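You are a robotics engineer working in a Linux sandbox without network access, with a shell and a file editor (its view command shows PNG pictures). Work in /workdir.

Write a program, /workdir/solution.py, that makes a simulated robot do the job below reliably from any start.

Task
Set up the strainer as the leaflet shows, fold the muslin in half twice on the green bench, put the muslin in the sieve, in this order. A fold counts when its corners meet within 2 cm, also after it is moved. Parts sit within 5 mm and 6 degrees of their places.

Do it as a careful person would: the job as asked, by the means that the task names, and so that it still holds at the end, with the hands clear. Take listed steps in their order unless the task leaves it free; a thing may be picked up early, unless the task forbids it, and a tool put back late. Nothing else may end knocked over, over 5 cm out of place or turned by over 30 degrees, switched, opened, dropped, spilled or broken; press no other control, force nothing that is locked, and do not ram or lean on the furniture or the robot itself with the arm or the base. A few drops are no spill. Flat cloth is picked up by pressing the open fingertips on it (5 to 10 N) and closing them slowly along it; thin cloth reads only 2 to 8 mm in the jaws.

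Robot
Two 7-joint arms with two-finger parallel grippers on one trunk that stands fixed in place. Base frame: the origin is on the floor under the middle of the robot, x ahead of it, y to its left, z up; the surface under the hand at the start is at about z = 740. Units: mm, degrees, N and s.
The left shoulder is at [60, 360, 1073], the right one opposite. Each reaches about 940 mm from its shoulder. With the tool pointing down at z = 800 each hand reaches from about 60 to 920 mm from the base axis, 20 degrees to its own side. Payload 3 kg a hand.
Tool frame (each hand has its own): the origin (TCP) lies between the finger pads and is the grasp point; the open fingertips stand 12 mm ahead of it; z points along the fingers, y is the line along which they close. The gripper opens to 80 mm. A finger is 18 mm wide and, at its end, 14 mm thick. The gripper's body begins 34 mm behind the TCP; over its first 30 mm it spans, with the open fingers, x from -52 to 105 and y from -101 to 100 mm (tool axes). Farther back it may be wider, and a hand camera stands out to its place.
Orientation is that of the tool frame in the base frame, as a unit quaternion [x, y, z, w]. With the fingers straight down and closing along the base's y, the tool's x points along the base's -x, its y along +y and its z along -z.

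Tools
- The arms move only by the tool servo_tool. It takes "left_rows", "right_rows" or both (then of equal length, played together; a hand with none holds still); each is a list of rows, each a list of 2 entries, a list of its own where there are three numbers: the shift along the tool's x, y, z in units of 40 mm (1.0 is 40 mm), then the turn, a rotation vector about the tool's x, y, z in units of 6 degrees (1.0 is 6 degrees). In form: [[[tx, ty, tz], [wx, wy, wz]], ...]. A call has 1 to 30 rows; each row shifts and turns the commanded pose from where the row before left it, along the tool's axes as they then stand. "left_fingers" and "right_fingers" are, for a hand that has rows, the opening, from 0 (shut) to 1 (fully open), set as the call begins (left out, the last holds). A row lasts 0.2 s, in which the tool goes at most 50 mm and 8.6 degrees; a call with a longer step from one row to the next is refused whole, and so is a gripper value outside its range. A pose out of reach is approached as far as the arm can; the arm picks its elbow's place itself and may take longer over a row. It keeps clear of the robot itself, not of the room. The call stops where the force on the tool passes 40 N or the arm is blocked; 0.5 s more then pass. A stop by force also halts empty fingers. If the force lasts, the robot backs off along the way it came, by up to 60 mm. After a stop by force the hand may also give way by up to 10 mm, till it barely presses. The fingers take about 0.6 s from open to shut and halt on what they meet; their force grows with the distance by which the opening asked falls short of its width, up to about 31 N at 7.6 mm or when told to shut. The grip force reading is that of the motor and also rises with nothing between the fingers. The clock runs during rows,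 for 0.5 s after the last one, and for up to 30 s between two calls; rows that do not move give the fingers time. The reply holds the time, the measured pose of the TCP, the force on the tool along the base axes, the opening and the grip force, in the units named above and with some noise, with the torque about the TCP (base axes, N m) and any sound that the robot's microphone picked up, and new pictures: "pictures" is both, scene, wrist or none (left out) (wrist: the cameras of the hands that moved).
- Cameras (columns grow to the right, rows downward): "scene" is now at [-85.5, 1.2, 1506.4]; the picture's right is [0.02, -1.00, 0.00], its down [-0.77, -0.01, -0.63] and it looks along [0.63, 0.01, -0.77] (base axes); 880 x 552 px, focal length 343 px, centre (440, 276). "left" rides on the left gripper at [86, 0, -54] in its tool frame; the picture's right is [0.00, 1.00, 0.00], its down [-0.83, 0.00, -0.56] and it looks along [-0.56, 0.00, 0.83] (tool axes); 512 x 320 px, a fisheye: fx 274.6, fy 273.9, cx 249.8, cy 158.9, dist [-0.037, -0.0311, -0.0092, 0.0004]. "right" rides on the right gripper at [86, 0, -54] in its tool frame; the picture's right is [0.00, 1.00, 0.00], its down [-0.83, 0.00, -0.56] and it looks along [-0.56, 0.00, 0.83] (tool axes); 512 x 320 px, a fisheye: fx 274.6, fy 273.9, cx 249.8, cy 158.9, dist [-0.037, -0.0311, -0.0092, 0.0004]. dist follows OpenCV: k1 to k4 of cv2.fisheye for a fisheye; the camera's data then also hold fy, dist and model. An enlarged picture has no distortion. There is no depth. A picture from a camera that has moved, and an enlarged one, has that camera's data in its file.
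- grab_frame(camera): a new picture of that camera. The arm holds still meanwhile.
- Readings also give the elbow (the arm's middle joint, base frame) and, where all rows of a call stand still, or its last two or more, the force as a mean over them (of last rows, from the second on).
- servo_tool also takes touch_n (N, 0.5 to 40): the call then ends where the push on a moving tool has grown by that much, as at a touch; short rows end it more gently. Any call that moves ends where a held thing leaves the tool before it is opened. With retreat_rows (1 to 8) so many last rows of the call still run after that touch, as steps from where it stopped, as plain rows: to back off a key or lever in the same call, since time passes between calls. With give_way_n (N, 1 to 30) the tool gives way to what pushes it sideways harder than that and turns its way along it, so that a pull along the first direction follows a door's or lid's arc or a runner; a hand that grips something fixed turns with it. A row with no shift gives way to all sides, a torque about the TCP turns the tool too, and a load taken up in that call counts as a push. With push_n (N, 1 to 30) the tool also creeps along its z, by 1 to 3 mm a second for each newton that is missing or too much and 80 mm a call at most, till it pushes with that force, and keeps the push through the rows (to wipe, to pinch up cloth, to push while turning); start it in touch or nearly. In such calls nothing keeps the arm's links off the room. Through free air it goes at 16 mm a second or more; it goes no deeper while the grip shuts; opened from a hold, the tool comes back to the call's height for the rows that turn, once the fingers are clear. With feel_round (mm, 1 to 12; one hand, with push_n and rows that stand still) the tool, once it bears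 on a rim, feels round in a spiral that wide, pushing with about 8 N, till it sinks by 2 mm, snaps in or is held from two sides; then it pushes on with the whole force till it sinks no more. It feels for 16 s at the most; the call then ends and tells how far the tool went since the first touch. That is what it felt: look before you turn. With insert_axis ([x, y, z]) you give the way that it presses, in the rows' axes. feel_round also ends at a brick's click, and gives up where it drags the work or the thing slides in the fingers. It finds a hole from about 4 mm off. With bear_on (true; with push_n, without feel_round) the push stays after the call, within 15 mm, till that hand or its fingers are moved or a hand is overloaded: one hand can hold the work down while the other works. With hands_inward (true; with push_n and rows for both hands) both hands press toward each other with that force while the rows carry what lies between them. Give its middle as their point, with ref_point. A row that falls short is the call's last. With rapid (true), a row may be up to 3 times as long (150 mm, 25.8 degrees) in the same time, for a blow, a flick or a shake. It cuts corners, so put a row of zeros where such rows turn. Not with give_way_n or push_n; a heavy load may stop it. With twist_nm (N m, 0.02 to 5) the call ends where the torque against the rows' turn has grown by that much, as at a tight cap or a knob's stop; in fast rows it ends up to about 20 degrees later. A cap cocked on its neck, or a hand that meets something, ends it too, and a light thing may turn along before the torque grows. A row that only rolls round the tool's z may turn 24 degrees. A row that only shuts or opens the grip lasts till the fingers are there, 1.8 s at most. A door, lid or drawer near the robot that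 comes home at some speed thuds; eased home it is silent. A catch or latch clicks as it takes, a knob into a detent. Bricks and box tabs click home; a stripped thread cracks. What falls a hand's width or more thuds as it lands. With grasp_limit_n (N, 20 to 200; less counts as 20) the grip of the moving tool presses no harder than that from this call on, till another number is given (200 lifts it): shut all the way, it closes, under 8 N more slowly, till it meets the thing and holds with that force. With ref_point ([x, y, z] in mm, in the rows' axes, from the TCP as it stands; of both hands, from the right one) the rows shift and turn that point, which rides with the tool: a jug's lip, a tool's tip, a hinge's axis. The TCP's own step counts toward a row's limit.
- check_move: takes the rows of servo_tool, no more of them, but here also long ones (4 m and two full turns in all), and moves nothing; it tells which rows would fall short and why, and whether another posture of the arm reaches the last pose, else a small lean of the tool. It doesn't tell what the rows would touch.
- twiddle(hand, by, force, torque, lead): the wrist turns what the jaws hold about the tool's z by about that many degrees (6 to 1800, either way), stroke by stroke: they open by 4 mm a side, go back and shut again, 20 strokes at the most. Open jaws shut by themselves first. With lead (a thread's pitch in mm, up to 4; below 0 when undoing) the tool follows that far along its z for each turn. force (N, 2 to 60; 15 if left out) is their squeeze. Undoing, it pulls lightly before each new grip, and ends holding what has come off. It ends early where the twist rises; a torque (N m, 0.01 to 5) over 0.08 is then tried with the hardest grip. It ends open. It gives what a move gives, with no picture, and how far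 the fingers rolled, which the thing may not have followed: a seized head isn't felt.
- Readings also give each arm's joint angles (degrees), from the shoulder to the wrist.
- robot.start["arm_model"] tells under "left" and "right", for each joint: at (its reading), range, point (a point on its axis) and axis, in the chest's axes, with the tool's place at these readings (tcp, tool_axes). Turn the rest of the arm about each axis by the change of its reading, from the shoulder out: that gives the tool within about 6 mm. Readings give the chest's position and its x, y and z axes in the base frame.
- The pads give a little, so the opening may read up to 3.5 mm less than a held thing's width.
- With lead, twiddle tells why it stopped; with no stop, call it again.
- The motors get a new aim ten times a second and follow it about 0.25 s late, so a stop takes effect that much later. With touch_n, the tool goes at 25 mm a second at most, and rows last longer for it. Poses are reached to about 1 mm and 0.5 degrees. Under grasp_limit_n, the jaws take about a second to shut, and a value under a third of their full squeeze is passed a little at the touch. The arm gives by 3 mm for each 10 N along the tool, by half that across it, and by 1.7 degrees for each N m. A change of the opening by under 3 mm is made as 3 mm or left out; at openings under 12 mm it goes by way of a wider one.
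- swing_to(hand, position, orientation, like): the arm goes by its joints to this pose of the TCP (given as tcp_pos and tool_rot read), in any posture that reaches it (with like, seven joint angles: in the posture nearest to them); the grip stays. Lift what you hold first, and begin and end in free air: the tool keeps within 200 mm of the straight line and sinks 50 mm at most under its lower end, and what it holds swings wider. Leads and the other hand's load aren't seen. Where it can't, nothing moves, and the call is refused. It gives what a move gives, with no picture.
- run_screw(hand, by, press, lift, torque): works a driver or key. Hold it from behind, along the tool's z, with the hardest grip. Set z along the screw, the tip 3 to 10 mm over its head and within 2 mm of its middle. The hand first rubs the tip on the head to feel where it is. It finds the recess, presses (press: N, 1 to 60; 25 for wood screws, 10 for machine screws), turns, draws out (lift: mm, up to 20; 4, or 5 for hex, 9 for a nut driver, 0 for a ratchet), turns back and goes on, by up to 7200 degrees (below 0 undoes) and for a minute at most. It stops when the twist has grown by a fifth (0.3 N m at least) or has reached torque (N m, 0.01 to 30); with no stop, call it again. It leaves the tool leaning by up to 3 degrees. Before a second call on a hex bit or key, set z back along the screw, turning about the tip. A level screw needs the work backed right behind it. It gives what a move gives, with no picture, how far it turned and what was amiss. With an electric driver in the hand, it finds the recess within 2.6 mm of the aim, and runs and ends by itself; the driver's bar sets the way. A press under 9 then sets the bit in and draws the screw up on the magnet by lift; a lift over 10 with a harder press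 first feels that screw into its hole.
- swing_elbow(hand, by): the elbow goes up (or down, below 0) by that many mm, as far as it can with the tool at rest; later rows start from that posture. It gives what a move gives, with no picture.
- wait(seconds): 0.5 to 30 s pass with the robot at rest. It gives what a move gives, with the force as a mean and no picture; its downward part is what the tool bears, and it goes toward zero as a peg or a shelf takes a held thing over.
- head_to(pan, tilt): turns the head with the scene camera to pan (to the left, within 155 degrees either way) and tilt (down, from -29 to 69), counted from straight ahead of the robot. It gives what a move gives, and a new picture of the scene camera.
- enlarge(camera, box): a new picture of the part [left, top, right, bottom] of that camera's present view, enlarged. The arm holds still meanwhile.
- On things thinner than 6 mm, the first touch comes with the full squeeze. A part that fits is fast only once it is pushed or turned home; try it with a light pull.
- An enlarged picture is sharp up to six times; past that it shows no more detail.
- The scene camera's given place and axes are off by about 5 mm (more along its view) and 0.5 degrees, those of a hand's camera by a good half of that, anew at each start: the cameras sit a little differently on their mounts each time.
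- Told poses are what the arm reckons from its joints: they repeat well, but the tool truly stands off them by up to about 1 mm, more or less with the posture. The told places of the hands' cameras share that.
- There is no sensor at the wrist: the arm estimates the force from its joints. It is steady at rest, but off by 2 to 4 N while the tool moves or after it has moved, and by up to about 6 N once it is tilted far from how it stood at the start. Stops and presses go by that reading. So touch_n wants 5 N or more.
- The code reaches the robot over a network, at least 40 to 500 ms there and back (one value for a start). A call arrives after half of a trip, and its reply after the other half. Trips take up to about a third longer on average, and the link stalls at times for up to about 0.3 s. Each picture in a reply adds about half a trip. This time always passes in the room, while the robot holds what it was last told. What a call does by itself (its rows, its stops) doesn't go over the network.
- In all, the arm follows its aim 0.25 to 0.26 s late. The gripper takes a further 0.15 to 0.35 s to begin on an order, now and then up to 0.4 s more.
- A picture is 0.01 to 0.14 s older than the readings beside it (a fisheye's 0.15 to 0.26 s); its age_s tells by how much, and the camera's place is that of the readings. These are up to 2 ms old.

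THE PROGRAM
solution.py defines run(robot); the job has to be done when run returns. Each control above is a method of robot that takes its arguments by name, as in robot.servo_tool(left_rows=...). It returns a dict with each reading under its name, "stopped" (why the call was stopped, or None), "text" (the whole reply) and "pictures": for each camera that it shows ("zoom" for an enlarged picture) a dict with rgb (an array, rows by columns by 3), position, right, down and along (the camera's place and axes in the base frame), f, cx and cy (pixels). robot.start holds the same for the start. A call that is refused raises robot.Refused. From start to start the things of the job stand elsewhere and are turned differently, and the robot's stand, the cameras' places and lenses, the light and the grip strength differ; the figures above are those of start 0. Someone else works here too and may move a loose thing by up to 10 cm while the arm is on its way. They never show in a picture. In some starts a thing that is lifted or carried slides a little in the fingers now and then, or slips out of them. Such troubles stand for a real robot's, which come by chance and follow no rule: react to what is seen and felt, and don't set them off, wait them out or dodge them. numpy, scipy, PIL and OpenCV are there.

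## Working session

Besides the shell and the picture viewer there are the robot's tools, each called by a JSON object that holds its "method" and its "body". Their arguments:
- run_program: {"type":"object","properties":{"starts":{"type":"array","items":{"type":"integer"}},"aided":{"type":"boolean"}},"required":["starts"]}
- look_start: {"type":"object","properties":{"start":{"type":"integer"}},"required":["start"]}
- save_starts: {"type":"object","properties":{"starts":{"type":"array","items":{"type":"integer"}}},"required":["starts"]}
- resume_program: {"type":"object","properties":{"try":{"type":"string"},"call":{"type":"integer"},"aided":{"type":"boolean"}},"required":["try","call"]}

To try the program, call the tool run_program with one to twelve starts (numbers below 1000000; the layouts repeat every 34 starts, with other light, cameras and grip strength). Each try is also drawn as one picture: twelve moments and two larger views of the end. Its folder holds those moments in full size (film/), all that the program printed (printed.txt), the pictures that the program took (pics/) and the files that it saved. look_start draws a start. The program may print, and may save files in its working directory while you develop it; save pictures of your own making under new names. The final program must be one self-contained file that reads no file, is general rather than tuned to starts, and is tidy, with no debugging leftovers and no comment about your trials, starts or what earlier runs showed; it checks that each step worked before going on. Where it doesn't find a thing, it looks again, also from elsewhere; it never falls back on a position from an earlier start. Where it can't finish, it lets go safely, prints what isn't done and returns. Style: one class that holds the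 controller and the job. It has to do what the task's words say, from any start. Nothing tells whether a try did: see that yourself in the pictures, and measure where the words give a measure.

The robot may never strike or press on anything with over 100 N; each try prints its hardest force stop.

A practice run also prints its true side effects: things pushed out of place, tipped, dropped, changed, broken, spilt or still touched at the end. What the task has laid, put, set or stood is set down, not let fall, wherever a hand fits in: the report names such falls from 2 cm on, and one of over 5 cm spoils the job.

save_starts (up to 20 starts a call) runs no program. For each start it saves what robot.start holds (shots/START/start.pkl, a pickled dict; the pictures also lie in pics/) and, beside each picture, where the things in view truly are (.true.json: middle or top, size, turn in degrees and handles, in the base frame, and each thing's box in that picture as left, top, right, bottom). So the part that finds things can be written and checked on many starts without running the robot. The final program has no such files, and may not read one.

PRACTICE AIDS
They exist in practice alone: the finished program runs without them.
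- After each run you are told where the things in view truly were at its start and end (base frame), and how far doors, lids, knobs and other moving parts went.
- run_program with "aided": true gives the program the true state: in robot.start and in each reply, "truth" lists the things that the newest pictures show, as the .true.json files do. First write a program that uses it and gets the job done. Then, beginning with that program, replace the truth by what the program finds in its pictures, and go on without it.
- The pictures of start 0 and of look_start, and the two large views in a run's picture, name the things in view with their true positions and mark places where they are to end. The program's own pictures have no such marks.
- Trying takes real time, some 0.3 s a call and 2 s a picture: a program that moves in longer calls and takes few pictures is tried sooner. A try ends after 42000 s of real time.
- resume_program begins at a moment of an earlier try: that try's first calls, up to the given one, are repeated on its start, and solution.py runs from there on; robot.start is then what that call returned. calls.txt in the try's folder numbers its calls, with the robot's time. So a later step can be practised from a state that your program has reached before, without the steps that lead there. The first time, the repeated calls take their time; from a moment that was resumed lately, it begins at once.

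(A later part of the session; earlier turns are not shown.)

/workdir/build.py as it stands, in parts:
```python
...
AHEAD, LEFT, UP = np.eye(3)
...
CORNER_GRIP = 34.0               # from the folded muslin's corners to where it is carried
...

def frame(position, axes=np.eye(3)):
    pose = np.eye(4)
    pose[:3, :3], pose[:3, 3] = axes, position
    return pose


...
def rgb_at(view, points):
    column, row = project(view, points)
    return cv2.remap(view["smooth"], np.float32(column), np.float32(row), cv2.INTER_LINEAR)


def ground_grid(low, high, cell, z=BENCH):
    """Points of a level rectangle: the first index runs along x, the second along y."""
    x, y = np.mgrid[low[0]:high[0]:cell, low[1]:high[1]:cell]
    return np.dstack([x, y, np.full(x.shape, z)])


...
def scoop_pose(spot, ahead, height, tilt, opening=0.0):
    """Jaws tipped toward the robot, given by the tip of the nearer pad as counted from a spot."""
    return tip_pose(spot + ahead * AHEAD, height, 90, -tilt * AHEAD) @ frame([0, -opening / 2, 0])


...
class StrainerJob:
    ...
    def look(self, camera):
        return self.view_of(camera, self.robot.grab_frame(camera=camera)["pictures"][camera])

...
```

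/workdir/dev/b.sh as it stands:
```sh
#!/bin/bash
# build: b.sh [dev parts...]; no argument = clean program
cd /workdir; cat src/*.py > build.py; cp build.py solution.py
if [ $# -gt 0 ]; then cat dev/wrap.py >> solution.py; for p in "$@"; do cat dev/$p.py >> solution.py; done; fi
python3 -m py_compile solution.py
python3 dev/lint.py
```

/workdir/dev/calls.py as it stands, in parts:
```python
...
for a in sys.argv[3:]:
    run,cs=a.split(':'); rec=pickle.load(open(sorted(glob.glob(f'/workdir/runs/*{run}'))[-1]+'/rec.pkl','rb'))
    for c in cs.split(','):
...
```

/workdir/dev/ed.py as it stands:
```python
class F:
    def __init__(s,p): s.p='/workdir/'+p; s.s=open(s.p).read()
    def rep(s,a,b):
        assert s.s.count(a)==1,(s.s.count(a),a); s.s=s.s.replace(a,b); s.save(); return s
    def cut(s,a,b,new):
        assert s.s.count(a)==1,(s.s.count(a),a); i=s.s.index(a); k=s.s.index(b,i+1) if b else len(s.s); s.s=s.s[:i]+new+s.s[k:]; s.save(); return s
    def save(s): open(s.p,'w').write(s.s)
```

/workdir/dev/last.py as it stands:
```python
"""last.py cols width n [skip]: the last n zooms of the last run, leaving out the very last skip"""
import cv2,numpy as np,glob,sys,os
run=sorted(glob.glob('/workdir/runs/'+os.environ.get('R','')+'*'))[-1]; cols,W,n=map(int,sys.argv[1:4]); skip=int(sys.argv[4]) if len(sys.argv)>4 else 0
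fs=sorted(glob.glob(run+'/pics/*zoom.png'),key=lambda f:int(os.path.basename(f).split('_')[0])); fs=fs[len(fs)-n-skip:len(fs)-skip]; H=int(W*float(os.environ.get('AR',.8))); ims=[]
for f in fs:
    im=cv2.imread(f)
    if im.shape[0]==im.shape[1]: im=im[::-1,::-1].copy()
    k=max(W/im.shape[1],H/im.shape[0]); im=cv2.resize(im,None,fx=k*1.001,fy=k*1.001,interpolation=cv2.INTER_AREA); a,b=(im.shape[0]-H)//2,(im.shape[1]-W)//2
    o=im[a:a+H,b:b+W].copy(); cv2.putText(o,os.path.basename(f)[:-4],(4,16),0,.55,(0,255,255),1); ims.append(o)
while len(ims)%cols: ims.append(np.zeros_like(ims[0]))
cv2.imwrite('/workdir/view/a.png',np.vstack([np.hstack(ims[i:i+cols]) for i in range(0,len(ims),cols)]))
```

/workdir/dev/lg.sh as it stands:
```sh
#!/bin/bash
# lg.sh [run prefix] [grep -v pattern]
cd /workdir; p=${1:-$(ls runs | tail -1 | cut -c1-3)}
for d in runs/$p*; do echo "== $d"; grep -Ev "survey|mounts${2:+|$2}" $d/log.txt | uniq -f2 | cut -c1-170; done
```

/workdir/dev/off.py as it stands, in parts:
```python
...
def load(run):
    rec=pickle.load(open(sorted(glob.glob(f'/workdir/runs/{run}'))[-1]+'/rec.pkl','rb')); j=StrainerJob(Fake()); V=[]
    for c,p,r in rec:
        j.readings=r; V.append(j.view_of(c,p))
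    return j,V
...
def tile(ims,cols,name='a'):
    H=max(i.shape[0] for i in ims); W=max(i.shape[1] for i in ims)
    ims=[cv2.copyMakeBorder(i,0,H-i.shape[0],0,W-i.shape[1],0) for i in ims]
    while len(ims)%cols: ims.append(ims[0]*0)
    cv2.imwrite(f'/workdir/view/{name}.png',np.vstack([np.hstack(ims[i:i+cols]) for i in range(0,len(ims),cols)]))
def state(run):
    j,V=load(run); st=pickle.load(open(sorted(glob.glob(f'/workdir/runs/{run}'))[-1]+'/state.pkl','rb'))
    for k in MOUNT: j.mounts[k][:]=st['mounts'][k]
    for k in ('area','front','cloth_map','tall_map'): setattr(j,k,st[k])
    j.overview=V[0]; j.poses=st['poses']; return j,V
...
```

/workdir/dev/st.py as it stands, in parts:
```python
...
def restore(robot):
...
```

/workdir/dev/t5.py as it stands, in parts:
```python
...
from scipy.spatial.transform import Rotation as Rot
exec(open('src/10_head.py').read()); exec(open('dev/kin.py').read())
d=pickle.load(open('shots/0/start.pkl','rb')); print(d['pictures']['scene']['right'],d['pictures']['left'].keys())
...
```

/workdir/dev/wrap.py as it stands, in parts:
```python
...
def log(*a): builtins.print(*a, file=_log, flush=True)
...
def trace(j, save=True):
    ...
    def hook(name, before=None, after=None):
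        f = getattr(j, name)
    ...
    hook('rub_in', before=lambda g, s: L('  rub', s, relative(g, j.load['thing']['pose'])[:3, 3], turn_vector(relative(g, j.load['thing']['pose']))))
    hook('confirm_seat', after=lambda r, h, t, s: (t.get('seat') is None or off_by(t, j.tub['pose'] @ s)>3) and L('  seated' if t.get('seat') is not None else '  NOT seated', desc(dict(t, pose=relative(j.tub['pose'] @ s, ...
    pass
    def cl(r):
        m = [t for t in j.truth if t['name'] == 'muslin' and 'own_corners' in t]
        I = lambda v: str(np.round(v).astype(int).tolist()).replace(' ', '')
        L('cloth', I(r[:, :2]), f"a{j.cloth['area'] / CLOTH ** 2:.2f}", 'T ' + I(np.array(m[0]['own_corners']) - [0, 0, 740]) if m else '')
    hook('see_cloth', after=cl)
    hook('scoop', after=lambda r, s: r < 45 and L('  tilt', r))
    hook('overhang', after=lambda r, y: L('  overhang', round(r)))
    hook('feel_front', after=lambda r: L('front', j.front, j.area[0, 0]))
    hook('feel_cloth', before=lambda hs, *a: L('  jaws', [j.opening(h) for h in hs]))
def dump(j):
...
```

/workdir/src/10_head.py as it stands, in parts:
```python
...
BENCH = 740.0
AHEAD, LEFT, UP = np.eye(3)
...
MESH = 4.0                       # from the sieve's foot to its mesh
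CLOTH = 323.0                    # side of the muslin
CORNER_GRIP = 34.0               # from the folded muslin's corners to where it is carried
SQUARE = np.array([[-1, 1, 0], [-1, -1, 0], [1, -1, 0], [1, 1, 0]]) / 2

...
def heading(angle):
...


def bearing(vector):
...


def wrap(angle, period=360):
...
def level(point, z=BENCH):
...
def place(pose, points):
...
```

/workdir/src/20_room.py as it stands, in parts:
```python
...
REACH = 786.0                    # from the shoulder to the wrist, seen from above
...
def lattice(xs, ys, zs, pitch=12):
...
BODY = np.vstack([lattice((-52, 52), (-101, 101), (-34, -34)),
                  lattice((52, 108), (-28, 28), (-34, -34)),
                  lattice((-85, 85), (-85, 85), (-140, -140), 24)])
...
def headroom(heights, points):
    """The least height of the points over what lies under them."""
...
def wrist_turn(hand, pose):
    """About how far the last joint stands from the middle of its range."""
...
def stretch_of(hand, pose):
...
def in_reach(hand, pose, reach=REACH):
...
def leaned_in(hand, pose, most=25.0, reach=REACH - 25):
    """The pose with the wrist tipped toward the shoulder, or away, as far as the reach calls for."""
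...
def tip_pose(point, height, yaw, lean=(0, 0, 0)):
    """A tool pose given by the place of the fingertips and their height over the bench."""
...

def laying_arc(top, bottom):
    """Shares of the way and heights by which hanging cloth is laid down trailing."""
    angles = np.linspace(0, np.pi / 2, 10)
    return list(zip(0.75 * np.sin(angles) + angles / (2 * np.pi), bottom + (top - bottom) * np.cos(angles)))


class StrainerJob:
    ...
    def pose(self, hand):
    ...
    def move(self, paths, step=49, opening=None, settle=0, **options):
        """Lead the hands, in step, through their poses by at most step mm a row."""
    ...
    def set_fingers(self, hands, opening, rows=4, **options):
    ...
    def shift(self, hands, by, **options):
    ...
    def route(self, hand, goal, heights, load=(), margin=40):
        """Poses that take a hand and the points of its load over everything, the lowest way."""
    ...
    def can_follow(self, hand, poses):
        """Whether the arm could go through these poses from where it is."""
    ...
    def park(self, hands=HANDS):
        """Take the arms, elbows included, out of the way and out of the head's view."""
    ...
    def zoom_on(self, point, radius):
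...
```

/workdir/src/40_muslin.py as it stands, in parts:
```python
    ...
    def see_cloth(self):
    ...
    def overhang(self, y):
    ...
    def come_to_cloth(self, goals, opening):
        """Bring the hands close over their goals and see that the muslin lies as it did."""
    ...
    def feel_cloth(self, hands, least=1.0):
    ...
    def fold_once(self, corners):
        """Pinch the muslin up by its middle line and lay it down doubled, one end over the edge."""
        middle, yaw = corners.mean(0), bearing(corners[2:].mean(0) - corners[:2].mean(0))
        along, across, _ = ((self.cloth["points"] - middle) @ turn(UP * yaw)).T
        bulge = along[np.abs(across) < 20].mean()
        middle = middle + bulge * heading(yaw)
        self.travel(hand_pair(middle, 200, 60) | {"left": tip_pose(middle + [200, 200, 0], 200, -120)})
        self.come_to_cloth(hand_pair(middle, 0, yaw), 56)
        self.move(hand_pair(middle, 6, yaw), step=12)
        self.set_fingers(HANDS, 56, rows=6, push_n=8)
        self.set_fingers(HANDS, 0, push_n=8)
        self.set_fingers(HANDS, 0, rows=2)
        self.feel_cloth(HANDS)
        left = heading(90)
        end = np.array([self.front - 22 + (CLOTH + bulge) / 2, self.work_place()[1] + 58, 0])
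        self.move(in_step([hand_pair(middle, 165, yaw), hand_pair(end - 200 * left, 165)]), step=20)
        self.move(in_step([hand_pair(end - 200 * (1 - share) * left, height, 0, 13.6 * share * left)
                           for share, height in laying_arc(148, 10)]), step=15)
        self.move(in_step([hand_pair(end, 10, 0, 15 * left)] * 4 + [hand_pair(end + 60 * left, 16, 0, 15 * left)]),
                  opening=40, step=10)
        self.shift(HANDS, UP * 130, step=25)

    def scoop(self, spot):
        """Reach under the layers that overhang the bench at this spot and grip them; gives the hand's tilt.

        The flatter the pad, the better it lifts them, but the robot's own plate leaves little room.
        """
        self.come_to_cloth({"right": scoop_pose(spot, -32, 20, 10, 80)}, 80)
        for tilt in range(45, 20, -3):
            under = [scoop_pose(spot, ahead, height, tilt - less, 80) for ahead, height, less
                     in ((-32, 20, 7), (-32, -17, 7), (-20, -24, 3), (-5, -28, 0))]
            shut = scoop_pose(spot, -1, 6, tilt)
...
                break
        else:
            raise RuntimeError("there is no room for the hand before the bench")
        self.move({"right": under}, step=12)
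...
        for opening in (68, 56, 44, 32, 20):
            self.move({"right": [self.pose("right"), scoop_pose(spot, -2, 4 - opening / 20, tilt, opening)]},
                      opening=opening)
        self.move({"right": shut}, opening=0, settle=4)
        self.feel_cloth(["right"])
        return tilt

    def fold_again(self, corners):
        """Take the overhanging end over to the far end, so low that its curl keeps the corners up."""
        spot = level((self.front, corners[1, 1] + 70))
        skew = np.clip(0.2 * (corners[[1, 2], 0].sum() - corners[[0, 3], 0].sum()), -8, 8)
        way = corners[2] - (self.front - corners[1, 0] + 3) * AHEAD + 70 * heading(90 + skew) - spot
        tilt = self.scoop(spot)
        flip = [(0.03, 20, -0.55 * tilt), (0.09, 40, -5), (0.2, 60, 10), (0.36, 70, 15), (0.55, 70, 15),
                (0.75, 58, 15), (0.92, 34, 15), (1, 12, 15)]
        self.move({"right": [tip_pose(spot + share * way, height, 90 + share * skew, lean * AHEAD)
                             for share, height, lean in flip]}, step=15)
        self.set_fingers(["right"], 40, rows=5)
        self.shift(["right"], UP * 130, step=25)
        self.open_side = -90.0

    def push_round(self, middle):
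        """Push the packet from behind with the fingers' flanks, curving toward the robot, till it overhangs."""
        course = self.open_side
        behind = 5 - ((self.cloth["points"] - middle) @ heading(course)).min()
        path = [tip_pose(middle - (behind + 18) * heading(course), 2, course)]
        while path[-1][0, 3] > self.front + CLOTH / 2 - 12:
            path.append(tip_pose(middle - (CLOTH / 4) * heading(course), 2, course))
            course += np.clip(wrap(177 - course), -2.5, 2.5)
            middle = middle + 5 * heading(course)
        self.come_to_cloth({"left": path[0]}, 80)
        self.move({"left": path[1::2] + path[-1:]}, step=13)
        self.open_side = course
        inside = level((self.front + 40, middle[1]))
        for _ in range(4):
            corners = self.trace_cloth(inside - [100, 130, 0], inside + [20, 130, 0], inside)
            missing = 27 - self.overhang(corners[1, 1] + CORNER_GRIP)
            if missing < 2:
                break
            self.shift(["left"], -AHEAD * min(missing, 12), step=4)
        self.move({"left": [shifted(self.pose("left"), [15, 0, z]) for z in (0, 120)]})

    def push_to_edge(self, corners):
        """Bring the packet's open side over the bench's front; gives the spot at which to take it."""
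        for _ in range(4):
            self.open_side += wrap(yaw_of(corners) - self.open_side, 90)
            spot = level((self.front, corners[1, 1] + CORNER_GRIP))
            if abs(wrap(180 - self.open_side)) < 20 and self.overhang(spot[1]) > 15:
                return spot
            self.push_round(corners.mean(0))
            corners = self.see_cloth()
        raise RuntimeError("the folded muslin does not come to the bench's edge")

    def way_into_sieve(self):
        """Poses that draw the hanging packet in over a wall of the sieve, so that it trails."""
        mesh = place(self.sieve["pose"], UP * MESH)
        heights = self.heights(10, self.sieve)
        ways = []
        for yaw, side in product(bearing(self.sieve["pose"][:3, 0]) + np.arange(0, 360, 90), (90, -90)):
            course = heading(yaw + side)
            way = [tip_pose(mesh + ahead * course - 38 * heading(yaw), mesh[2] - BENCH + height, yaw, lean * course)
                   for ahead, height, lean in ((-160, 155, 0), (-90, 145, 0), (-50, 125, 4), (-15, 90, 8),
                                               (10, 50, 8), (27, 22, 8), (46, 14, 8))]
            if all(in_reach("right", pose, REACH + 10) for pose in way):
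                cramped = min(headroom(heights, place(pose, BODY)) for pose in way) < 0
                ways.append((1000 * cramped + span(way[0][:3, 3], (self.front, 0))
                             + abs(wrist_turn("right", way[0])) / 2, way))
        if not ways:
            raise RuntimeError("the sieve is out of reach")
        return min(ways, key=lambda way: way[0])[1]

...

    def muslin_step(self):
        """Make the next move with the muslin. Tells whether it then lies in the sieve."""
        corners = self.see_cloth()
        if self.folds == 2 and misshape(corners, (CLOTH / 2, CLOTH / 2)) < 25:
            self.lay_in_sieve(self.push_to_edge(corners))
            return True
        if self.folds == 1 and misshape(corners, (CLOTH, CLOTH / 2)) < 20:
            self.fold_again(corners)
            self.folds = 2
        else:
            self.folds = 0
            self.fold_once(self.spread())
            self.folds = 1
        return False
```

View /workdir/view/a.png

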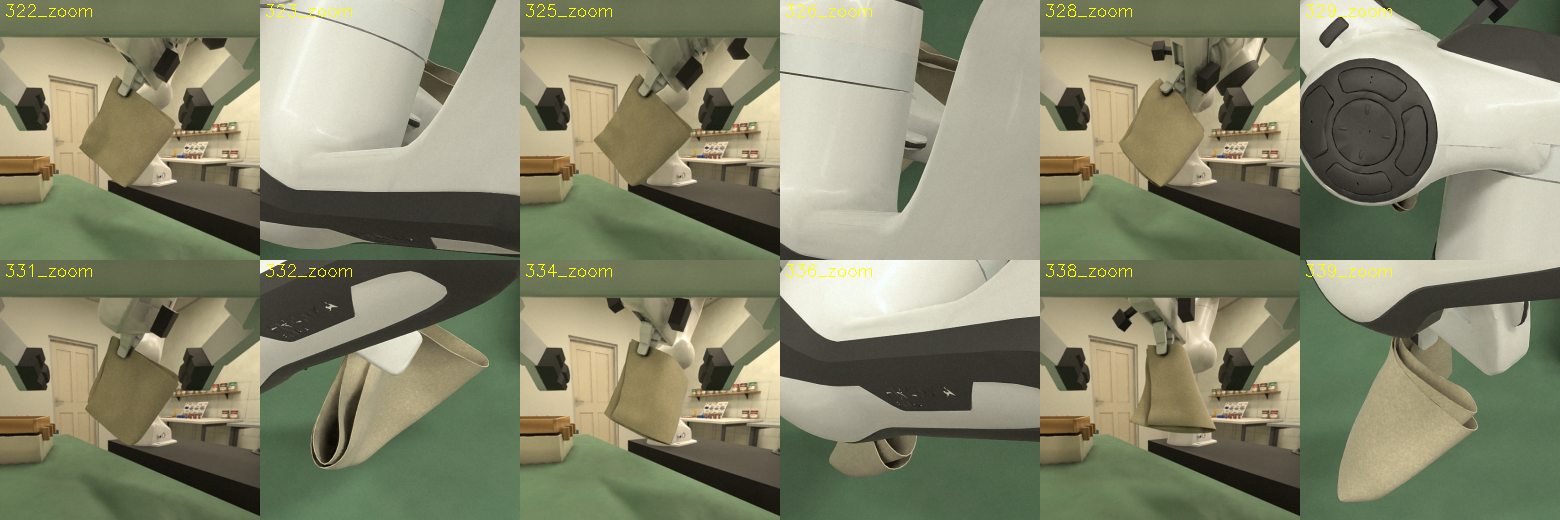

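```bash
cd /workdir && python3 - <<'E'
exec(open('/workdir/dev/ed.py').read())
f=F('src/40_muslin.py')
f.cut("    def way_into_sieve","    def muslin_step",'''    def ways_into_sieve(self):
        """Paths that lay the hanging packet on the mesh along a diagonal, lowest corner first."""
        mesh = place(self.sieve["pose"], UP * MESH)
        heights = self.heights(10, self.sieve)
        ways = []
        for yaw, side in product(bearing(self.sieve["pose"][:3, 0]) + np.arange(0, 360, 90), (1, -1)):
            course = heading(yaw + side * (90 + HANG))
            way = [hanging_pose(mesh + ahead * course, mesh[2] - BENCH + height, yaw, roll, side, lean * course)
                   for ahead, height, roll, lean in (
                       (-108, 235, 1, 0), (-108, 200, 1, 0), (-100, 178, 1, 0), (-72, 160, 1, 3), (-30, 132, 1, 6),
                       (5, 98, 1, 10), (35, 64, 0.9, 10), (56, 34, 0.6, 10), (70, 14, 0.2, 10))]
            strain = max(stretch_of("right", pose) for pose in way) - (REACH - 25)
            way = [leaned_in("right", pose, 20) for pose in way]
            if all(in_reach("right", pose) for pose in way):
                cramped = min(headroom(heights, place(pose, BODY)) for pose in way) < 0
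                ways.append((1000 * cramped - 40 * side + max(strain, 0) + abs(wrist_turn("right", way[0]) - 60) / 9, way))
        return [way for _, way in sorted(ways, key=lambda way: way[0])]

    def lay_in_sieve(self, spot):
        """Take the packet by its open side, next to its four corners, and lay it on the mesh."""
        tilt = self.scoop(spot)
        self.carry_packet(spot, tilt)

    def carry_packet(self, spot, tilt):
        self.move({"right": [hanging_pose(spot + ahead * heading(HANG), height, 90, roll, 1, -tilt * share * AHEAD)
                             for ahead, height, roll, share in ((15, 40, 0.3, 0.3), (60, 110, 0.7, 0),
                                                                (100, 180, 1, 0), (110, 245, 1, 0))]}, step=15)
        self.feel_cloth(["right"])
        way = next((way for way in self.ways_into_sieve() if self.can_follow("right", way)), None)
        if way is None:
            raise RuntimeError("the sieve is out of reach")
        hem = place(np.linalg.inv(way[0]), way[0][:3, 3] + lattice((-50, 50), (-50, 50), (-200, -200), 25))
        self.move({"right": self.route("right", way[0], self.heights(0), hem, 10)}, step=25, settle=3)
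        self.feel_cloth(["right"])
        self.move({"right": way[1:]}, step=15)
        self.set_fingers(["right"], 36, rows=5)
        self.shift(["right"], UP * 130, step=15)

''')
F('src/10_head.py').rep("SQUARE =","HANG = 35.0                      # roll of the hand at which it then hangs flat\nSQUARE =")
F('src/20_room.py').rep("def laying_arc",'''def hanging_pose(point, height, yaw, share, side, lean):
    """The hand on the packet's corner, from lying square to yaw (share 0) to hanging (share 1)."""
    yaw += side * share * HANG
    return tip_pose(point, height, yaw, share * HANG * heading(yaw) + lean)


def laying_arc''')
E
cat > dev/r7.py <<'E'
def run(robot):
    j=restore(robot)
    try:
        j.carry_packet(level((j.front,j.pose('right')[1,3])),24); j.park(); j.zoom_on(j.sieve['pose'][:3,3],160)
    except Exception: log(*[l for l in traceback.format_exc().splitlines() if "^" not in l][-3:])
    finally: dump(j)
E
dev/b.sh st pk r7
```

```text
(no output)
```

{"method": "resume_program", "body": {"try": "061_start144", "call": 272}}

```text
start 144: the program ran to its end; ended at 514 s after 11 calls; force stops 0; side effects: none; picture: runs/063_start144/film.png
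truly, at the start (base frame, mm): straining tub middle [562.0, -428.0, 777.0], turned 161.0 degrees; wooden bearer middle [338.0, 210.0, 759.0], turned -85.0 degrees; wooden bearer middle [321.0, -109.0, 759.0], turned -78.0 degrees; wooden bearer middle [312.0, -434.0, 759.0], turned -88.0 degrees; sieve middle [558.0, 233.0, 758.0], turned 116.0 degrees; muslin middle [573.0, -99.0, 740.0], its own corners [[391.0, 51.0, 741.0], [423.0, -270.0, 741.0], [745.0, -245.0, 741.0], [713.0, 77.0, 741.0]], 100% lying open; green bench top [620.0, -100.0, 740.0], turned -90.0 degrees; sieve top [558.0, 233.0, 744.0], turned 116.0 degrees; leaflet middle [853.0, -67.0, 873.0], turned -92.0 degrees
truly, at the end (base frame, mm): straining tub middle [562.0, -427.0, 777.0], turned 161.0 degrees; wooden bearer middle [563.0, -427.0, 814.0], turned 161.0 degrees; wooden bearer middle [538.0, -499.0, 814.0], turned 161.0 degrees; wooden bearer middle [587.0, -357.0, 814.0], turned -18.0 degrees; sieve middle [564.0, -429.0, 841.0], turned -19.0 degrees; muslin middle [551.0, -426.0, 831.0], its own corners [[459.0, -470.0, 830.0], [464.0, -476.0, 830.0], [455.0, -478.0, 829.0], [459.0, -478.0, 828.0]], 28% lying open; green bench top [620.0, -100.0, 740.0], turned -90.0 degrees; sieve top [564.0, -429.0, 827.0], turned 161.0 degrees
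```

```bash
cd /workdir && dev/lg.sh; python3 dev/last.py 1 600 1
```

```text
== runs/063_start144
[2 488s]   jaws [2.9]
```

View /workdir/view/a.png

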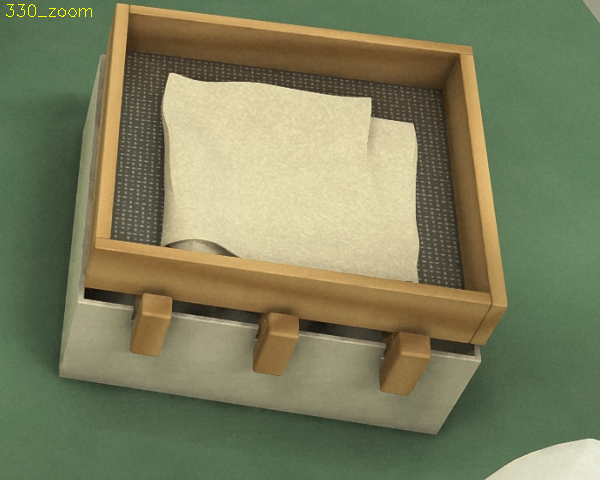

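```bash
cd /workdir && python3 - <<'E'
exec(open('/workdir/dev/ed.py').read())
f=F('src/40_muslin.py')
f.rep("90 + share * skew, lean * AHEAD)","90 + share * skew, lean * AHEAD - 8 * share ** 0.5 * LEFT)").rep("missing = 27 -","missing = 26 -").rep("self.overhang(spot[1]) > 15","self.overhang(spot[1]) > 21")
E
cat > dev/r7.py <<'E'
def run(robot):
    j=restore(robot)
    try:
        j.fold_again(j.see_cloth()); j.lay_in_sieve(j.push_to_edge(j.see_cloth())); j.park(); j.zoom_on(j.sieve['pose'][:3,3],160)
    except Exception: log(*[l for l in traceback.format_exc().splitlines() if "^" not in l][-3:])
    finally: dump(j)
E
dev/b.sh st pk r7
cat > dev/tops.py <<'E'
"""tops.py run-prefix [cols]: top views of the muslin at each see_cloth after fold 1, and in the sieve"""
import sys,re
exec(open('/workdir/dev/off.py').read())
ims=[]; N=int(sys.argv[2]) if len(sys.argv)>2 else 3; C=int(sys.argv[3]) if len(sys.argv)>3 else 6
pre=sys.argv[1] or sorted(glob.glob('/workdir/runs/*'))[-1].split('/')[-1][:3]
for d in sorted(glob.glob(f'/workdir/runs/{pre}*')):
    run=d.split('/')[-1]; rec=pickle.load(open(d+'/rec.pkl','rb')); st=pickle.load(open(d+'/state.pkl','rb')); row=[]
    def top(p,c,z,tag,r=115):
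        v=dict(p,mount=st['mounts']['scene'],told=frame(p['position'],np.transpose([p[k] for k in('right','down','along')])),smooth=np.float32(p['rgb']))
        im=rgb_at(v,ground_grid(c-r,c+r,r/260,z))[::-1,::-1,::-1]; im=im+1.5*(im-cv2.GaussianBlur(im,(0,0),5)); im=cv2.resize(np.uint8(np.clip(im,0,255)),(260,260),interpolation=cv2.INTER_AREA)
        cv2.putText(im,tag,(3,14),0,.5,(0,255,255),1); cv2.line(im,(5,254),(5+int(20*130/r),254),(0,0,255),2); row.append(im)
    for m in re.finditer(r'\[(\d+) \d+s\] cloth (\S+)',open(d+'/log.txt').read()):
        c=np.array(eval(m[2])); p=[p for cam,p,r in rec if r['call']==int(m[1])][-1]; top(p,c.mean(0),745,f"{run[9:]}:{m[1]}",max(115,np.ptp(c,axis=0).max()/2+15))
    if st['poses'][1][2,3]>800: top(rec[-1][1],st['poses'][1][:2,3],832,run[9:]+':end',140)
    ims+=([np.zeros((260,260,3),np.uint8)]*N+row)[-N:]
tile(ims,min(C,len(ims)))
E
```

```text
(no output)
```

{"method": "resume_program", "body": {"try": "058_start144", "call": 194, "aided": true}}

```text
start 144: the program ran to its end; ended at 502 s after 69 calls; force stops 0; side effects: none; picture: runs/064_start144/film.png
truly, at the start (base frame, mm): straining tub middle [562.0, -428.0, 777.0], turned 161.0 degrees; wooden bearer middle [338.0, 210.0, 759.0], turned -85.0 degrees; wooden bearer middle [321.0, -109.0, 759.0], turned -78.0 degrees; wooden bearer middle [312.0, -434.0, 759.0], turned -88.0 degrees; sieve middle [558.0, 233.0, 758.0], turned 116.0 degrees; muslin middle [573.0, -99.0, 740.0], its own corners [[391.0, 51.0, 741.0], [423.0, -270.0, 741.0], [745.0, -245.0, 741.0], [713.0, 77.0, 741.0]], 100% lying open; green bench top [620.0, -100.0, 740.0], turned -90.0 degrees; sieve top [558.0, 233.0, 744.0], turned 116.0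 degrees; leaflet middle [853.0, -67.0, 873.0], turned -92.0 degrees
truly, at the end (base frame, mm): straining tub middle [562.0, -427.0, 777.0], turned 161.0 degrees; wooden bearer middle [563.0, -427.0, 814.0], turned 161.0 degrees; wooden bearer middle [538.0, -499.0, 814.0], turned 161.0 degrees; wooden bearer middle [587.0, -357.0, 814.0], turned -18.0 degrees; sieve middle [564.0, -429.0, 841.0], turned -19.0 degrees; muslin middle [553.0, -429.0, 833.0], its own corners [[461.0, -474.0, 832.0], [464.0, -481.0, 828.0], [458.0, -477.0, 828.0], [475.0, -442.0, 828.0]], 27% lying open; green bench top [620.0, -100.0, 740.0], turned -90.0 degrees; sieve top [564.0, -429.0, 827.0], turned 161.0 degrees
```

```bash
cd /workdir && dev/lg.sh; python3 dev/tops.py "" 4
```

```text
== runs/064_start144
[3 368s] cloth [[254,74],[242,-82],[558,-79],[574,80]] a0.49 T [[237,-78,-8],[241,-81,-3],[563,-78,2],[558,-71,1]]
[22 396s]   jaws [2.1]
[22 396s]   tilt 24
[29 417s] cloth [[434,82],[410,-71],[564,-78],[588,78]] a0.24 T [[563,-76,9],[569,-76,2],[565,-78,2],[561,-71,1]]
[34 433s]   overhang 21
[36 435s]   overhang 27
[40 443s] cloth [[249,1],[231,-152],[387,-173],[417,-30]] a0.26 T [[233,-149,7],[234,-154,-3],[232,-152,-5],[240,-147,-3]]
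[40 443s]   overhang 27
[59 469s]   jaws [3.1]
[59 469s]   tilt 24
[60 474s]   jaws [3.0]
```

View /workdir/view/a.png

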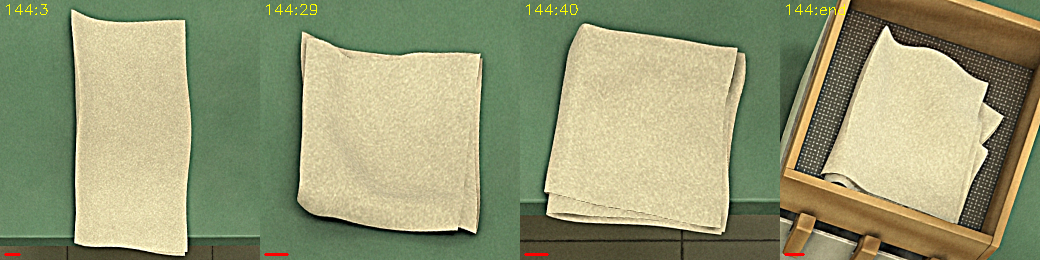

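```bash
cd /workdir && python3 - <<'E'
exec(open('/workdir/dev/ed.py').read())
f=F('src/40_muslin.py')
f.rep("middle = middle + bulge * heading(yaw)","middle = middle + bulge * heading(yaw) + 4 * heading(yaw - 90)").rep("+ 70 * heading(90 + skew)","+ 73 * heading(90 + skew)").rep("self.front - corners[1, 0] + 3","self.front - corners[1, 0] + 5").rep("- 8 * share ** 0.5 * LEFT","- 5 * share ** 0.5 * LEFT")
E
cat > dev/r7.py <<'E'
def spy(j):
    mv=j.move
    def move(paths,**k):
        p=paths.get('right')
        if k.get('step')==15 and isinstance(p,list) and len(p)==8 and p[0][2,3]>950:
            for i in range(0,8):
                mv({'right':p[i:i+1]},**k); j.look('right')
        else: return mv(paths,**k)
    j.move=move
    j.hook('scoop',after=lambda *a:j.look('right'))
def run(robot):
    j=restore(robot); spy(j)
    try:
        j.fold_once(j.see_cloth()); j.fold_again(j.see_cloth()); j.lay_in_sieve(j.push_to_edge(j.see_cloth())); j.park(); j.zoom_on(j.sieve['pose'][:3,3],160)
    except Exception: log(*[l for l in traceback.format_exc().splitlines() if "^" not in l][-3:])
    finally: dump(j)
E
dev/b.sh st pk r7
```

```text
(no output)
```

{"method": "resume_program", "body": {"try": "051_start144", "call": 172, "aided": true}}

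```text
start 144: the program ran to its end; ended at 525 s after 107 calls; force stops 0; side effects: none; picture: runs/065_start144/film.png
truly, at the start (base frame, mm): straining tub middle [562.0, -428.0, 777.0], turned 161.0 degrees; wooden bearer middle [338.0, 210.0, 759.0], turned -85.0 degrees; wooden bearer middle [321.0, -109.0, 759.0], turned -78.0 degrees; wooden bearer middle [312.0, -434.0, 759.0], turned -88.0 degrees; sieve middle [558.0, 233.0, 758.0], turned 116.0 degrees; muslin middle [573.0, -99.0, 740.0], its own corners [[391.0, 51.0, 741.0], [423.0, -270.0, 741.0], [745.0, -245.0, 741.0], [713.0, 77.0, 741.0]], 100% lying open; green bench top [620.0, -100.0, 740.0], turned -90.0 degrees; sieve top [558.0, 233.0, 744.0], turned 116.0 degrees; leaflet middle [853.0, -67.0, 873.0], turned -92.0 degrees
truly, at the end (base frame, mm): straining tub middle [562.0, -427.0, 777.0], turned 161.0 degrees; wooden bearer middle [563.0, -427.0, 814.0], turned 161.0 degrees; wooden bearer middle [538.0, -499.0, 814.0], turned 161.0 degrees; wooden bearer middle [587.0, -357.0, 814.0], turned -18.0 degrees; sieve middle [564.0, -429.0, 841.0], turned -19.0 degrees; muslin middle [571.0, -412.0, 839.0], its own corners [[477.0, -479.0, 830.0], [480.0, -483.0, 828.0], [483.0, -488.0, 828.0], [516.0, -422.0, 828.0]], 24% lying open; green bench top [620.0, -100.0, 740.0], turned -90.0 degrees; sieve top [564.0, -429.0, 827.0], turned 161.0 degrees
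```

```bash
cd /workdir && dev/lg.sh; python3 dev/tops.py "" 4; cp view/a.png view/b.png; python3 - <<'E'
import cv2,glob,os,numpy as np
run=sorted(glob.glob('/workdir/runs/*'))[-1]
fs=sorted(glob.glob(run+'/pics/*right.png'))[-9:]
ims=[cv2.resize(cv2.imread(f),(346,216),interpolation=cv2.INTER_AREA) for f in fs]
a=np.vstack([np.hstack(ims[i:i+3]) for i in (0,3,6)])
cv2.imwrite('/workdir/view/a.png',np.vstack([a,cv2.imread('/workdir/view/b.png')[:,:1038]]))
E
```

```text
== runs/065_start144
[4 322s] cloth [[274,156],[308,-160],[626,-134],[592,184]] a0.98 T [[275,163,1],[305,-160,1],[627,-136,1],[597,186,1]]
[13 345s]   jaws [2.1, 2.3]
[22 374s] cloth [[255,76],[238,-80],[558,-82],[573,78]] a0.49 T [[236,-80,-6],[241,-80,-1],[564,-80,2],[557,-76,1]]
[41 402s]   jaws [2.0]
[41 402s]   tilt 24
[49 425s] cloth [[428,80],[404,-75],[557,-84],[576,74]] a0.24 T [[556,-79,3],[558,-76,3],[561,-83,2],[555,-79,1]]
[54 440s]   overhang 6
[56 442s]   overhang 18
[58 445s]   overhang 28
[62 453s] cloth [[231,-25],[237,-181],[393,-182],[396,-30]] a0.26 T [[234,-172,-6],[239,-176,-4],[237,-182,-6],[241,-175,-6]]
[62 453s]   overhang 29
[81 480s]   jaws [3.6]
[81 480s]   tilt 24
[83 486s]   jaws [2.3]
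```

View /workdir/view/a.png

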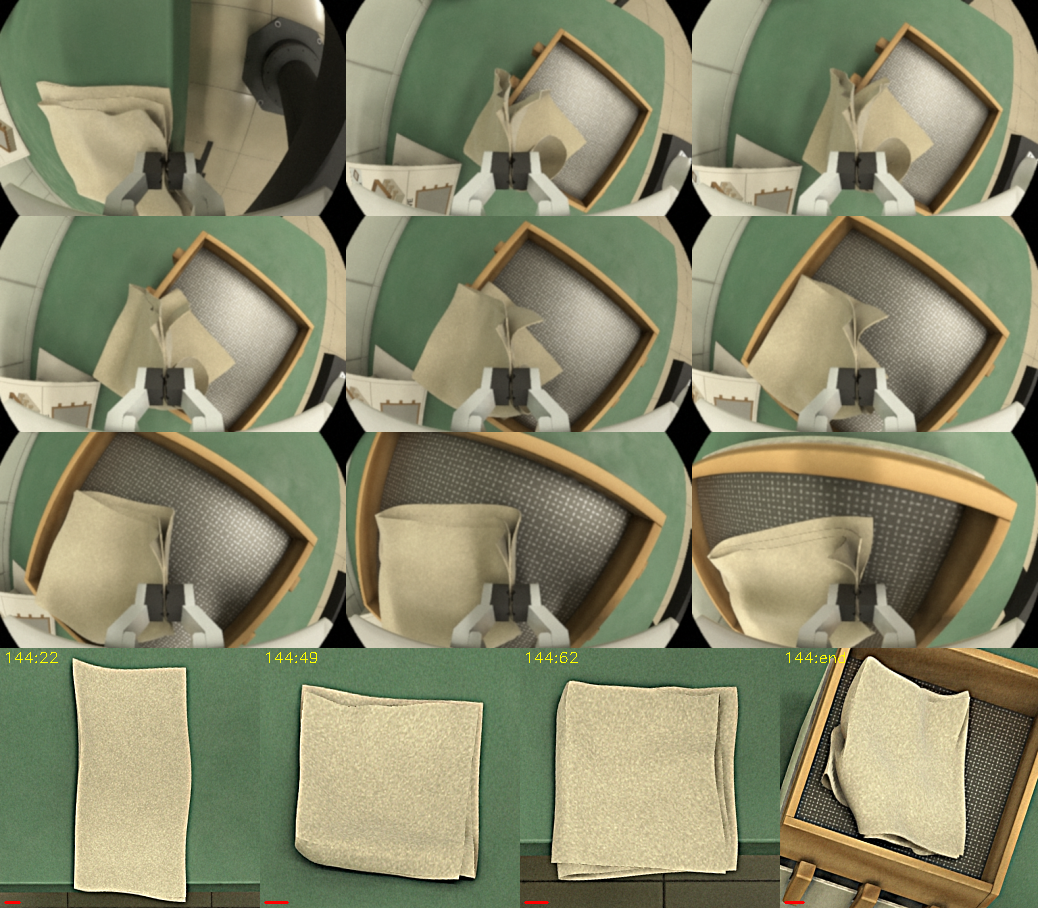

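```bash
cd /workdir && python3 - <<'E'
exec(open('/workdir/dev/ed.py').read())
f=F('src/40_muslin.py')
f.cut("    def scoop(self, spot):","    def fold_again",'''    def scoop(self, spot, inset):
        """Slip a finger in from the right under the layers that overhang the bench, and grip them.

        The flatter the pad, the better it lifts them, but the robot's plate may leave little room.
        Gives the tilt of the hand.
        """
        beside = spot - (inset + 24) * LEFT
        self.come_to_cloth({"right": scoop_pose(beside, -6, 20, 10, 80)}, 80)
        for tilt in range(45, 24, -2):
            dip = min(80 * np.sin(np.radians(tilt)) - 10, 35)
            under = [scoop_pose(point, -6, height, tilt, 80)
                     for point, height in ((beside, 20), (beside, -dip), (spot, -dip))]
            shut = scoop_pose(spot, -1, 7, tilt - 3)
            if self.can_follow("right", under + [scoop_pose(spot, -3, 0, tilt, 80), shut]):
                break
        else:
            raise RuntimeError("there is no room for the hand before the bench")
        self.move({"right": under}, step=12)
        self.move({"right": scoop_pose(spot, -3, 0, tilt, 80)}, step=6)
        for opening in (68, 56, 44, 32, 20):
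            self.move({"right": [self.pose("right"), scoop_pose(spot, -2, 6 - opening / 14, tilt - 3, opening)]},
                      opening=opening)
        self.move({"right": shut}, opening=0, settle=4)
        self.feel_cloth(["right"])
        return tilt - 3

''').rep("tilt = self.scoop(spot)\n        flip","tilt = self.scoop(spot, 70)\n        flip").rep("tilt = self.scoop(spot)\n","tilt = self.scoop(spot, CORNER_GRIP)\n").rep("+ 4 * heading(yaw - 90)","+ 6 * heading(yaw - 90)").rep("self.front - corners[1, 0] + 5","self.front - corners[1, 0] + 2")
F('dev/r7.py').rep("        else: return mv(paths,**k)","        else:\n            r=mv(paths,**k)\n            if p is not None and len(paths)==1 and k.get('step') in (12,6): j.look('right')\n            return r")
E
cat > dev/rs.py <<'E'
import cv2,glob,os,sys,numpy as np
os.system('python3 /workdir/dev/tops.py "" 4')
run=sorted(glob.glob('/workdir/runs/*'))[-1]
fs=sorted(glob.glob(run+'/pics/*right.png')); fs=[fs[int(a)] for a in sys.argv[1:]]
ims=[cv2.resize(cv2.imread(f),(346,216),interpolation=cv2.INTER_AREA) for f in fs]
a=np.vstack([np.hstack(ims[i:i+3]) for i in range(0,len(ims),3)])
cv2.imwrite('/workdir/view/a.png',np.vstack([a,cv2.imread('/workdir/view/a.png')[:,:1038]]))
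E
dev/b.sh st pk r7
```

```text
(no output)
```

{"method": "resume_program", "body": {"try": "051_start144", "call": 172, "aided": true}}

```text
start 144: the program ran to its end; ended at 401 s after 44 calls; force stops 0; side effects: muslin is still touched; picture: runs/066_start144/film.png
truly, at the start (base frame, mm): straining tub middle [562.0, -428.0, 777.0], turned 161.0 degrees; wooden bearer middle [338.0, 210.0, 759.0], turned -85.0 degrees; wooden bearer middle [321.0, -109.0, 759.0], turned -78.0 degrees; wooden bearer middle [312.0, -434.0, 759.0], turned -88.0 degrees; sieve middle [558.0, 233.0, 758.0], turned 116.0 degrees; muslin middle [573.0, -99.0, 740.0], its own corners [[391.0, 51.0, 741.0], [423.0, -270.0, 741.0], [745.0, -245.0, 741.0], [713.0, 77.0, 741.0]], 100% lying open; green bench top [620.0, -100.0, 740.0], turned -90.0 degrees; sieve top [558.0, 233.0, 744.0], turned 116.0 degrees; leaflet middle [853.0, -67.0, 873.0], turned -92.0 degrees
truly, at the end (base frame, mm): straining tub middle [562.0, -427.0, 777.0], turned 161.0 degrees; wooden bearer middle [563.0, -427.0, 814.0], turned 161.0 degrees; wooden bearer middle [587.0, -357.0, 814.0], turned -18.0 degrees; sieve middle [564.0, -429.0, 841.0], turned -19.0 degrees; muslin middle [400.0, -2.0, 743.0], its own corners [[239.0, -75.0, 757.0], [241.0, -76.0, 755.0], [558.0, -81.0, 742.0], [552.0, -76.0, 741.0]], 51% lying open; green bench top [620.0, -100.0, 740.0], turned -90.0 degrees
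```

```bash
cd /workdir && dev/lg.sh; python3 dev/rs.py -11 -10 -9 -8 -6 -4 -3 -2 -1
```

```text
== runs/066_start144
[4 322s] cloth [[274,156],[308,-160],[626,-134],[592,184]] a0.98 T [[275,163,1],[305,-160,1],[627,-136,1],[597,186,1]]
[13 342s]   jaws [2.2, 2.1]
[22 371s] cloth [[256,77],[237,-78],[560,-82],[574,78]] a0.49 T [[237,-77,-6],[241,-79,-1],[563,-81,2],[558,-76,1]]
[44 401s]   jaws [2.1]
  File "solution.py", line 1419, in g     if after: after(r, *a, **k) TypeError: trace.<locals>.<lambda>() takes 2 positional arguments but 3 were givenTraceback (most recent call last):
  File "/workdir/dev/rs.py", line 4, in <module>
    fs=sorted(glob.glob(run+'/pics/*right.png')); fs=[fs[int(a)] for a in sys.argv[1:]]
                                                      ~~^^^^^^^^
IndexError: list index out of range
```

View /workdir/view/a.png

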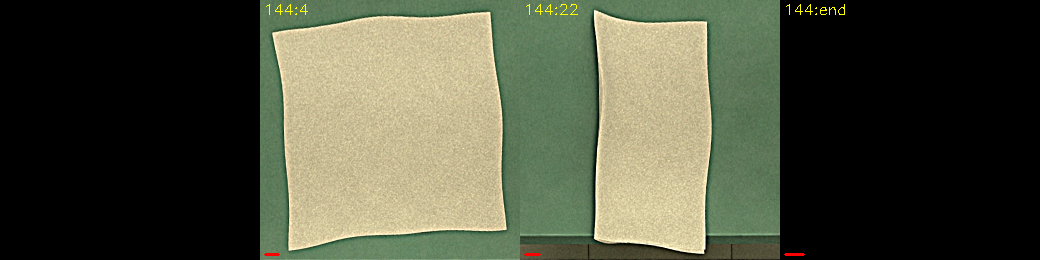

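```bash
cd /workdir && python3 - <<'E'
exec(open('/workdir/dev/ed.py').read())
F('src/40_muslin.py').rep(" + 6 * heading(yaw - 90)"," + 2 * heading(yaw - 90)")
F('src/10_head.py').rep("CORNER_GRIP = 34.0","CORNER_GRIP = 30.0").rep("HANG = 35.0","HANG = 37.0")
F('dev/wrap.py').rep("lambda r, s: r < 45 and","lambda r, *s: r < 42 and")
E
dev/b.sh st pk r7
```

```text
(no output)
```

{"method": "resume_program", "body": {"try": "051_start144", "call": 172, "aided": true}}

```text
start 144: the program ran to its end; ended at 540 s after 123 calls; force stops 0; side effects: none; picture: runs/067_start144/film.png
truly, at the start (base frame, mm): straining tub middle [562.0, -428.0, 777.0], turned 161.0 degrees; wooden bearer middle [338.0, 210.0, 759.0], turned -85.0 degrees; wooden bearer middle [321.0, -109.0, 759.0], turned -78.0 degrees; wooden bearer middle [312.0, -434.0, 759.0], turned -88.0 degrees; sieve middle [558.0, 233.0, 758.0], turned 116.0 degrees; muslin middle [573.0, -99.0, 740.0], its own corners [[391.0, 51.0, 741.0], [423.0, -270.0, 741.0], [745.0, -245.0, 741.0], [713.0, 77.0, 741.0]], 100% lying open; green bench top [620.0, -100.0, 740.0], turned -90.0 degrees; sieve top [558.0, 233.0, 744.0], turned 116.0 degrees; leaflet middle [853.0, -67.0, 873.0], turned -92.0 degrees
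truly, at the end (base frame, mm): straining tub middle [562.0, -427.0, 777.0], turned 161.0 degrees; wooden bearer middle [563.0, -427.0, 814.0], turned 161.0 degrees; wooden bearer middle [538.0, -499.0, 814.0], turned 161.0 degrees; wooden bearer middle [587.0, -357.0, 814.0], turned -18.0 degrees; sieve middle [564.0, -429.0, 841.0], turned -19.0 degrees; muslin middle [561.0, -422.0, 830.0], its own corners [[465.0, -468.0, 830.0], [469.0, -470.0, 829.0], [466.0, -466.0, 829.0], [467.0, -463.0, 828.0]], 28% lying open; green bench top [620.0, -100.0, 740.0], turned -90.0 degrees; sieve top [564.0, -429.0, 827.0], turned 161.0 degrees
```

```bash
cd /workdir && dev/lg.sh; python3 dev/rs.py -11 -10 -9 -8 -6 -4 -3 -2 -1
```

```text
== runs/067_start144
[4 322s] cloth [[274,156],[308,-160],[626,-134],[592,184]] a0.98 T [[275,163,1],[305,-160,1],[627,-136,1],[597,186,1]]
[13 342s]   jaws [2.1, 2.1]
[22 368s] cloth [[255,77],[240,-79],[558,-82],[572,77]] a0.49 T [[235,-76,-6],[240,-78,-1],[562,-81,2],[556,-77,1]]
[44 398s]   jaws [2.1]
[44 398s]   tilt 26
[52 420s] cloth [[428,84],[412,-74],[558,-80],[566,76]] a0.23 T [[560,-79,3],[559,-78,2],[554,-80,2],[548,-75,1]]
[57 437s]   overhang 14
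[59 439s]   overhang 27
[63 447s] cloth [[248,-26],[248,-180],[400,-177],[405,-27]] a0.25 T [[243,-179,2],[245,-178,2],[244,-174,1],[247,-167,0]]
[63 447s]   overhang 17
[68 459s]   overhang 18
[70 461s]   overhang 27
[75 471s] cloth [[243,-26],[243,-180],[398,-177],[402,-27]] a0.25 T [[240,-180,1],[242,-179,0],[241,-175,0],[244,-168,-1]]
[75 471s]   overhang 21
[76 471s] EXTRA right hand out of reach, approached as far as the arm can row 19 (row 19: joint 4 at its end (1 is at the shoulder); short by 11.0 mm and 1.0 degrees)
[97 500s]   jaws [3.1]
[97 500s]   tilt 26
[99 505s]   jaws [3.0]
```

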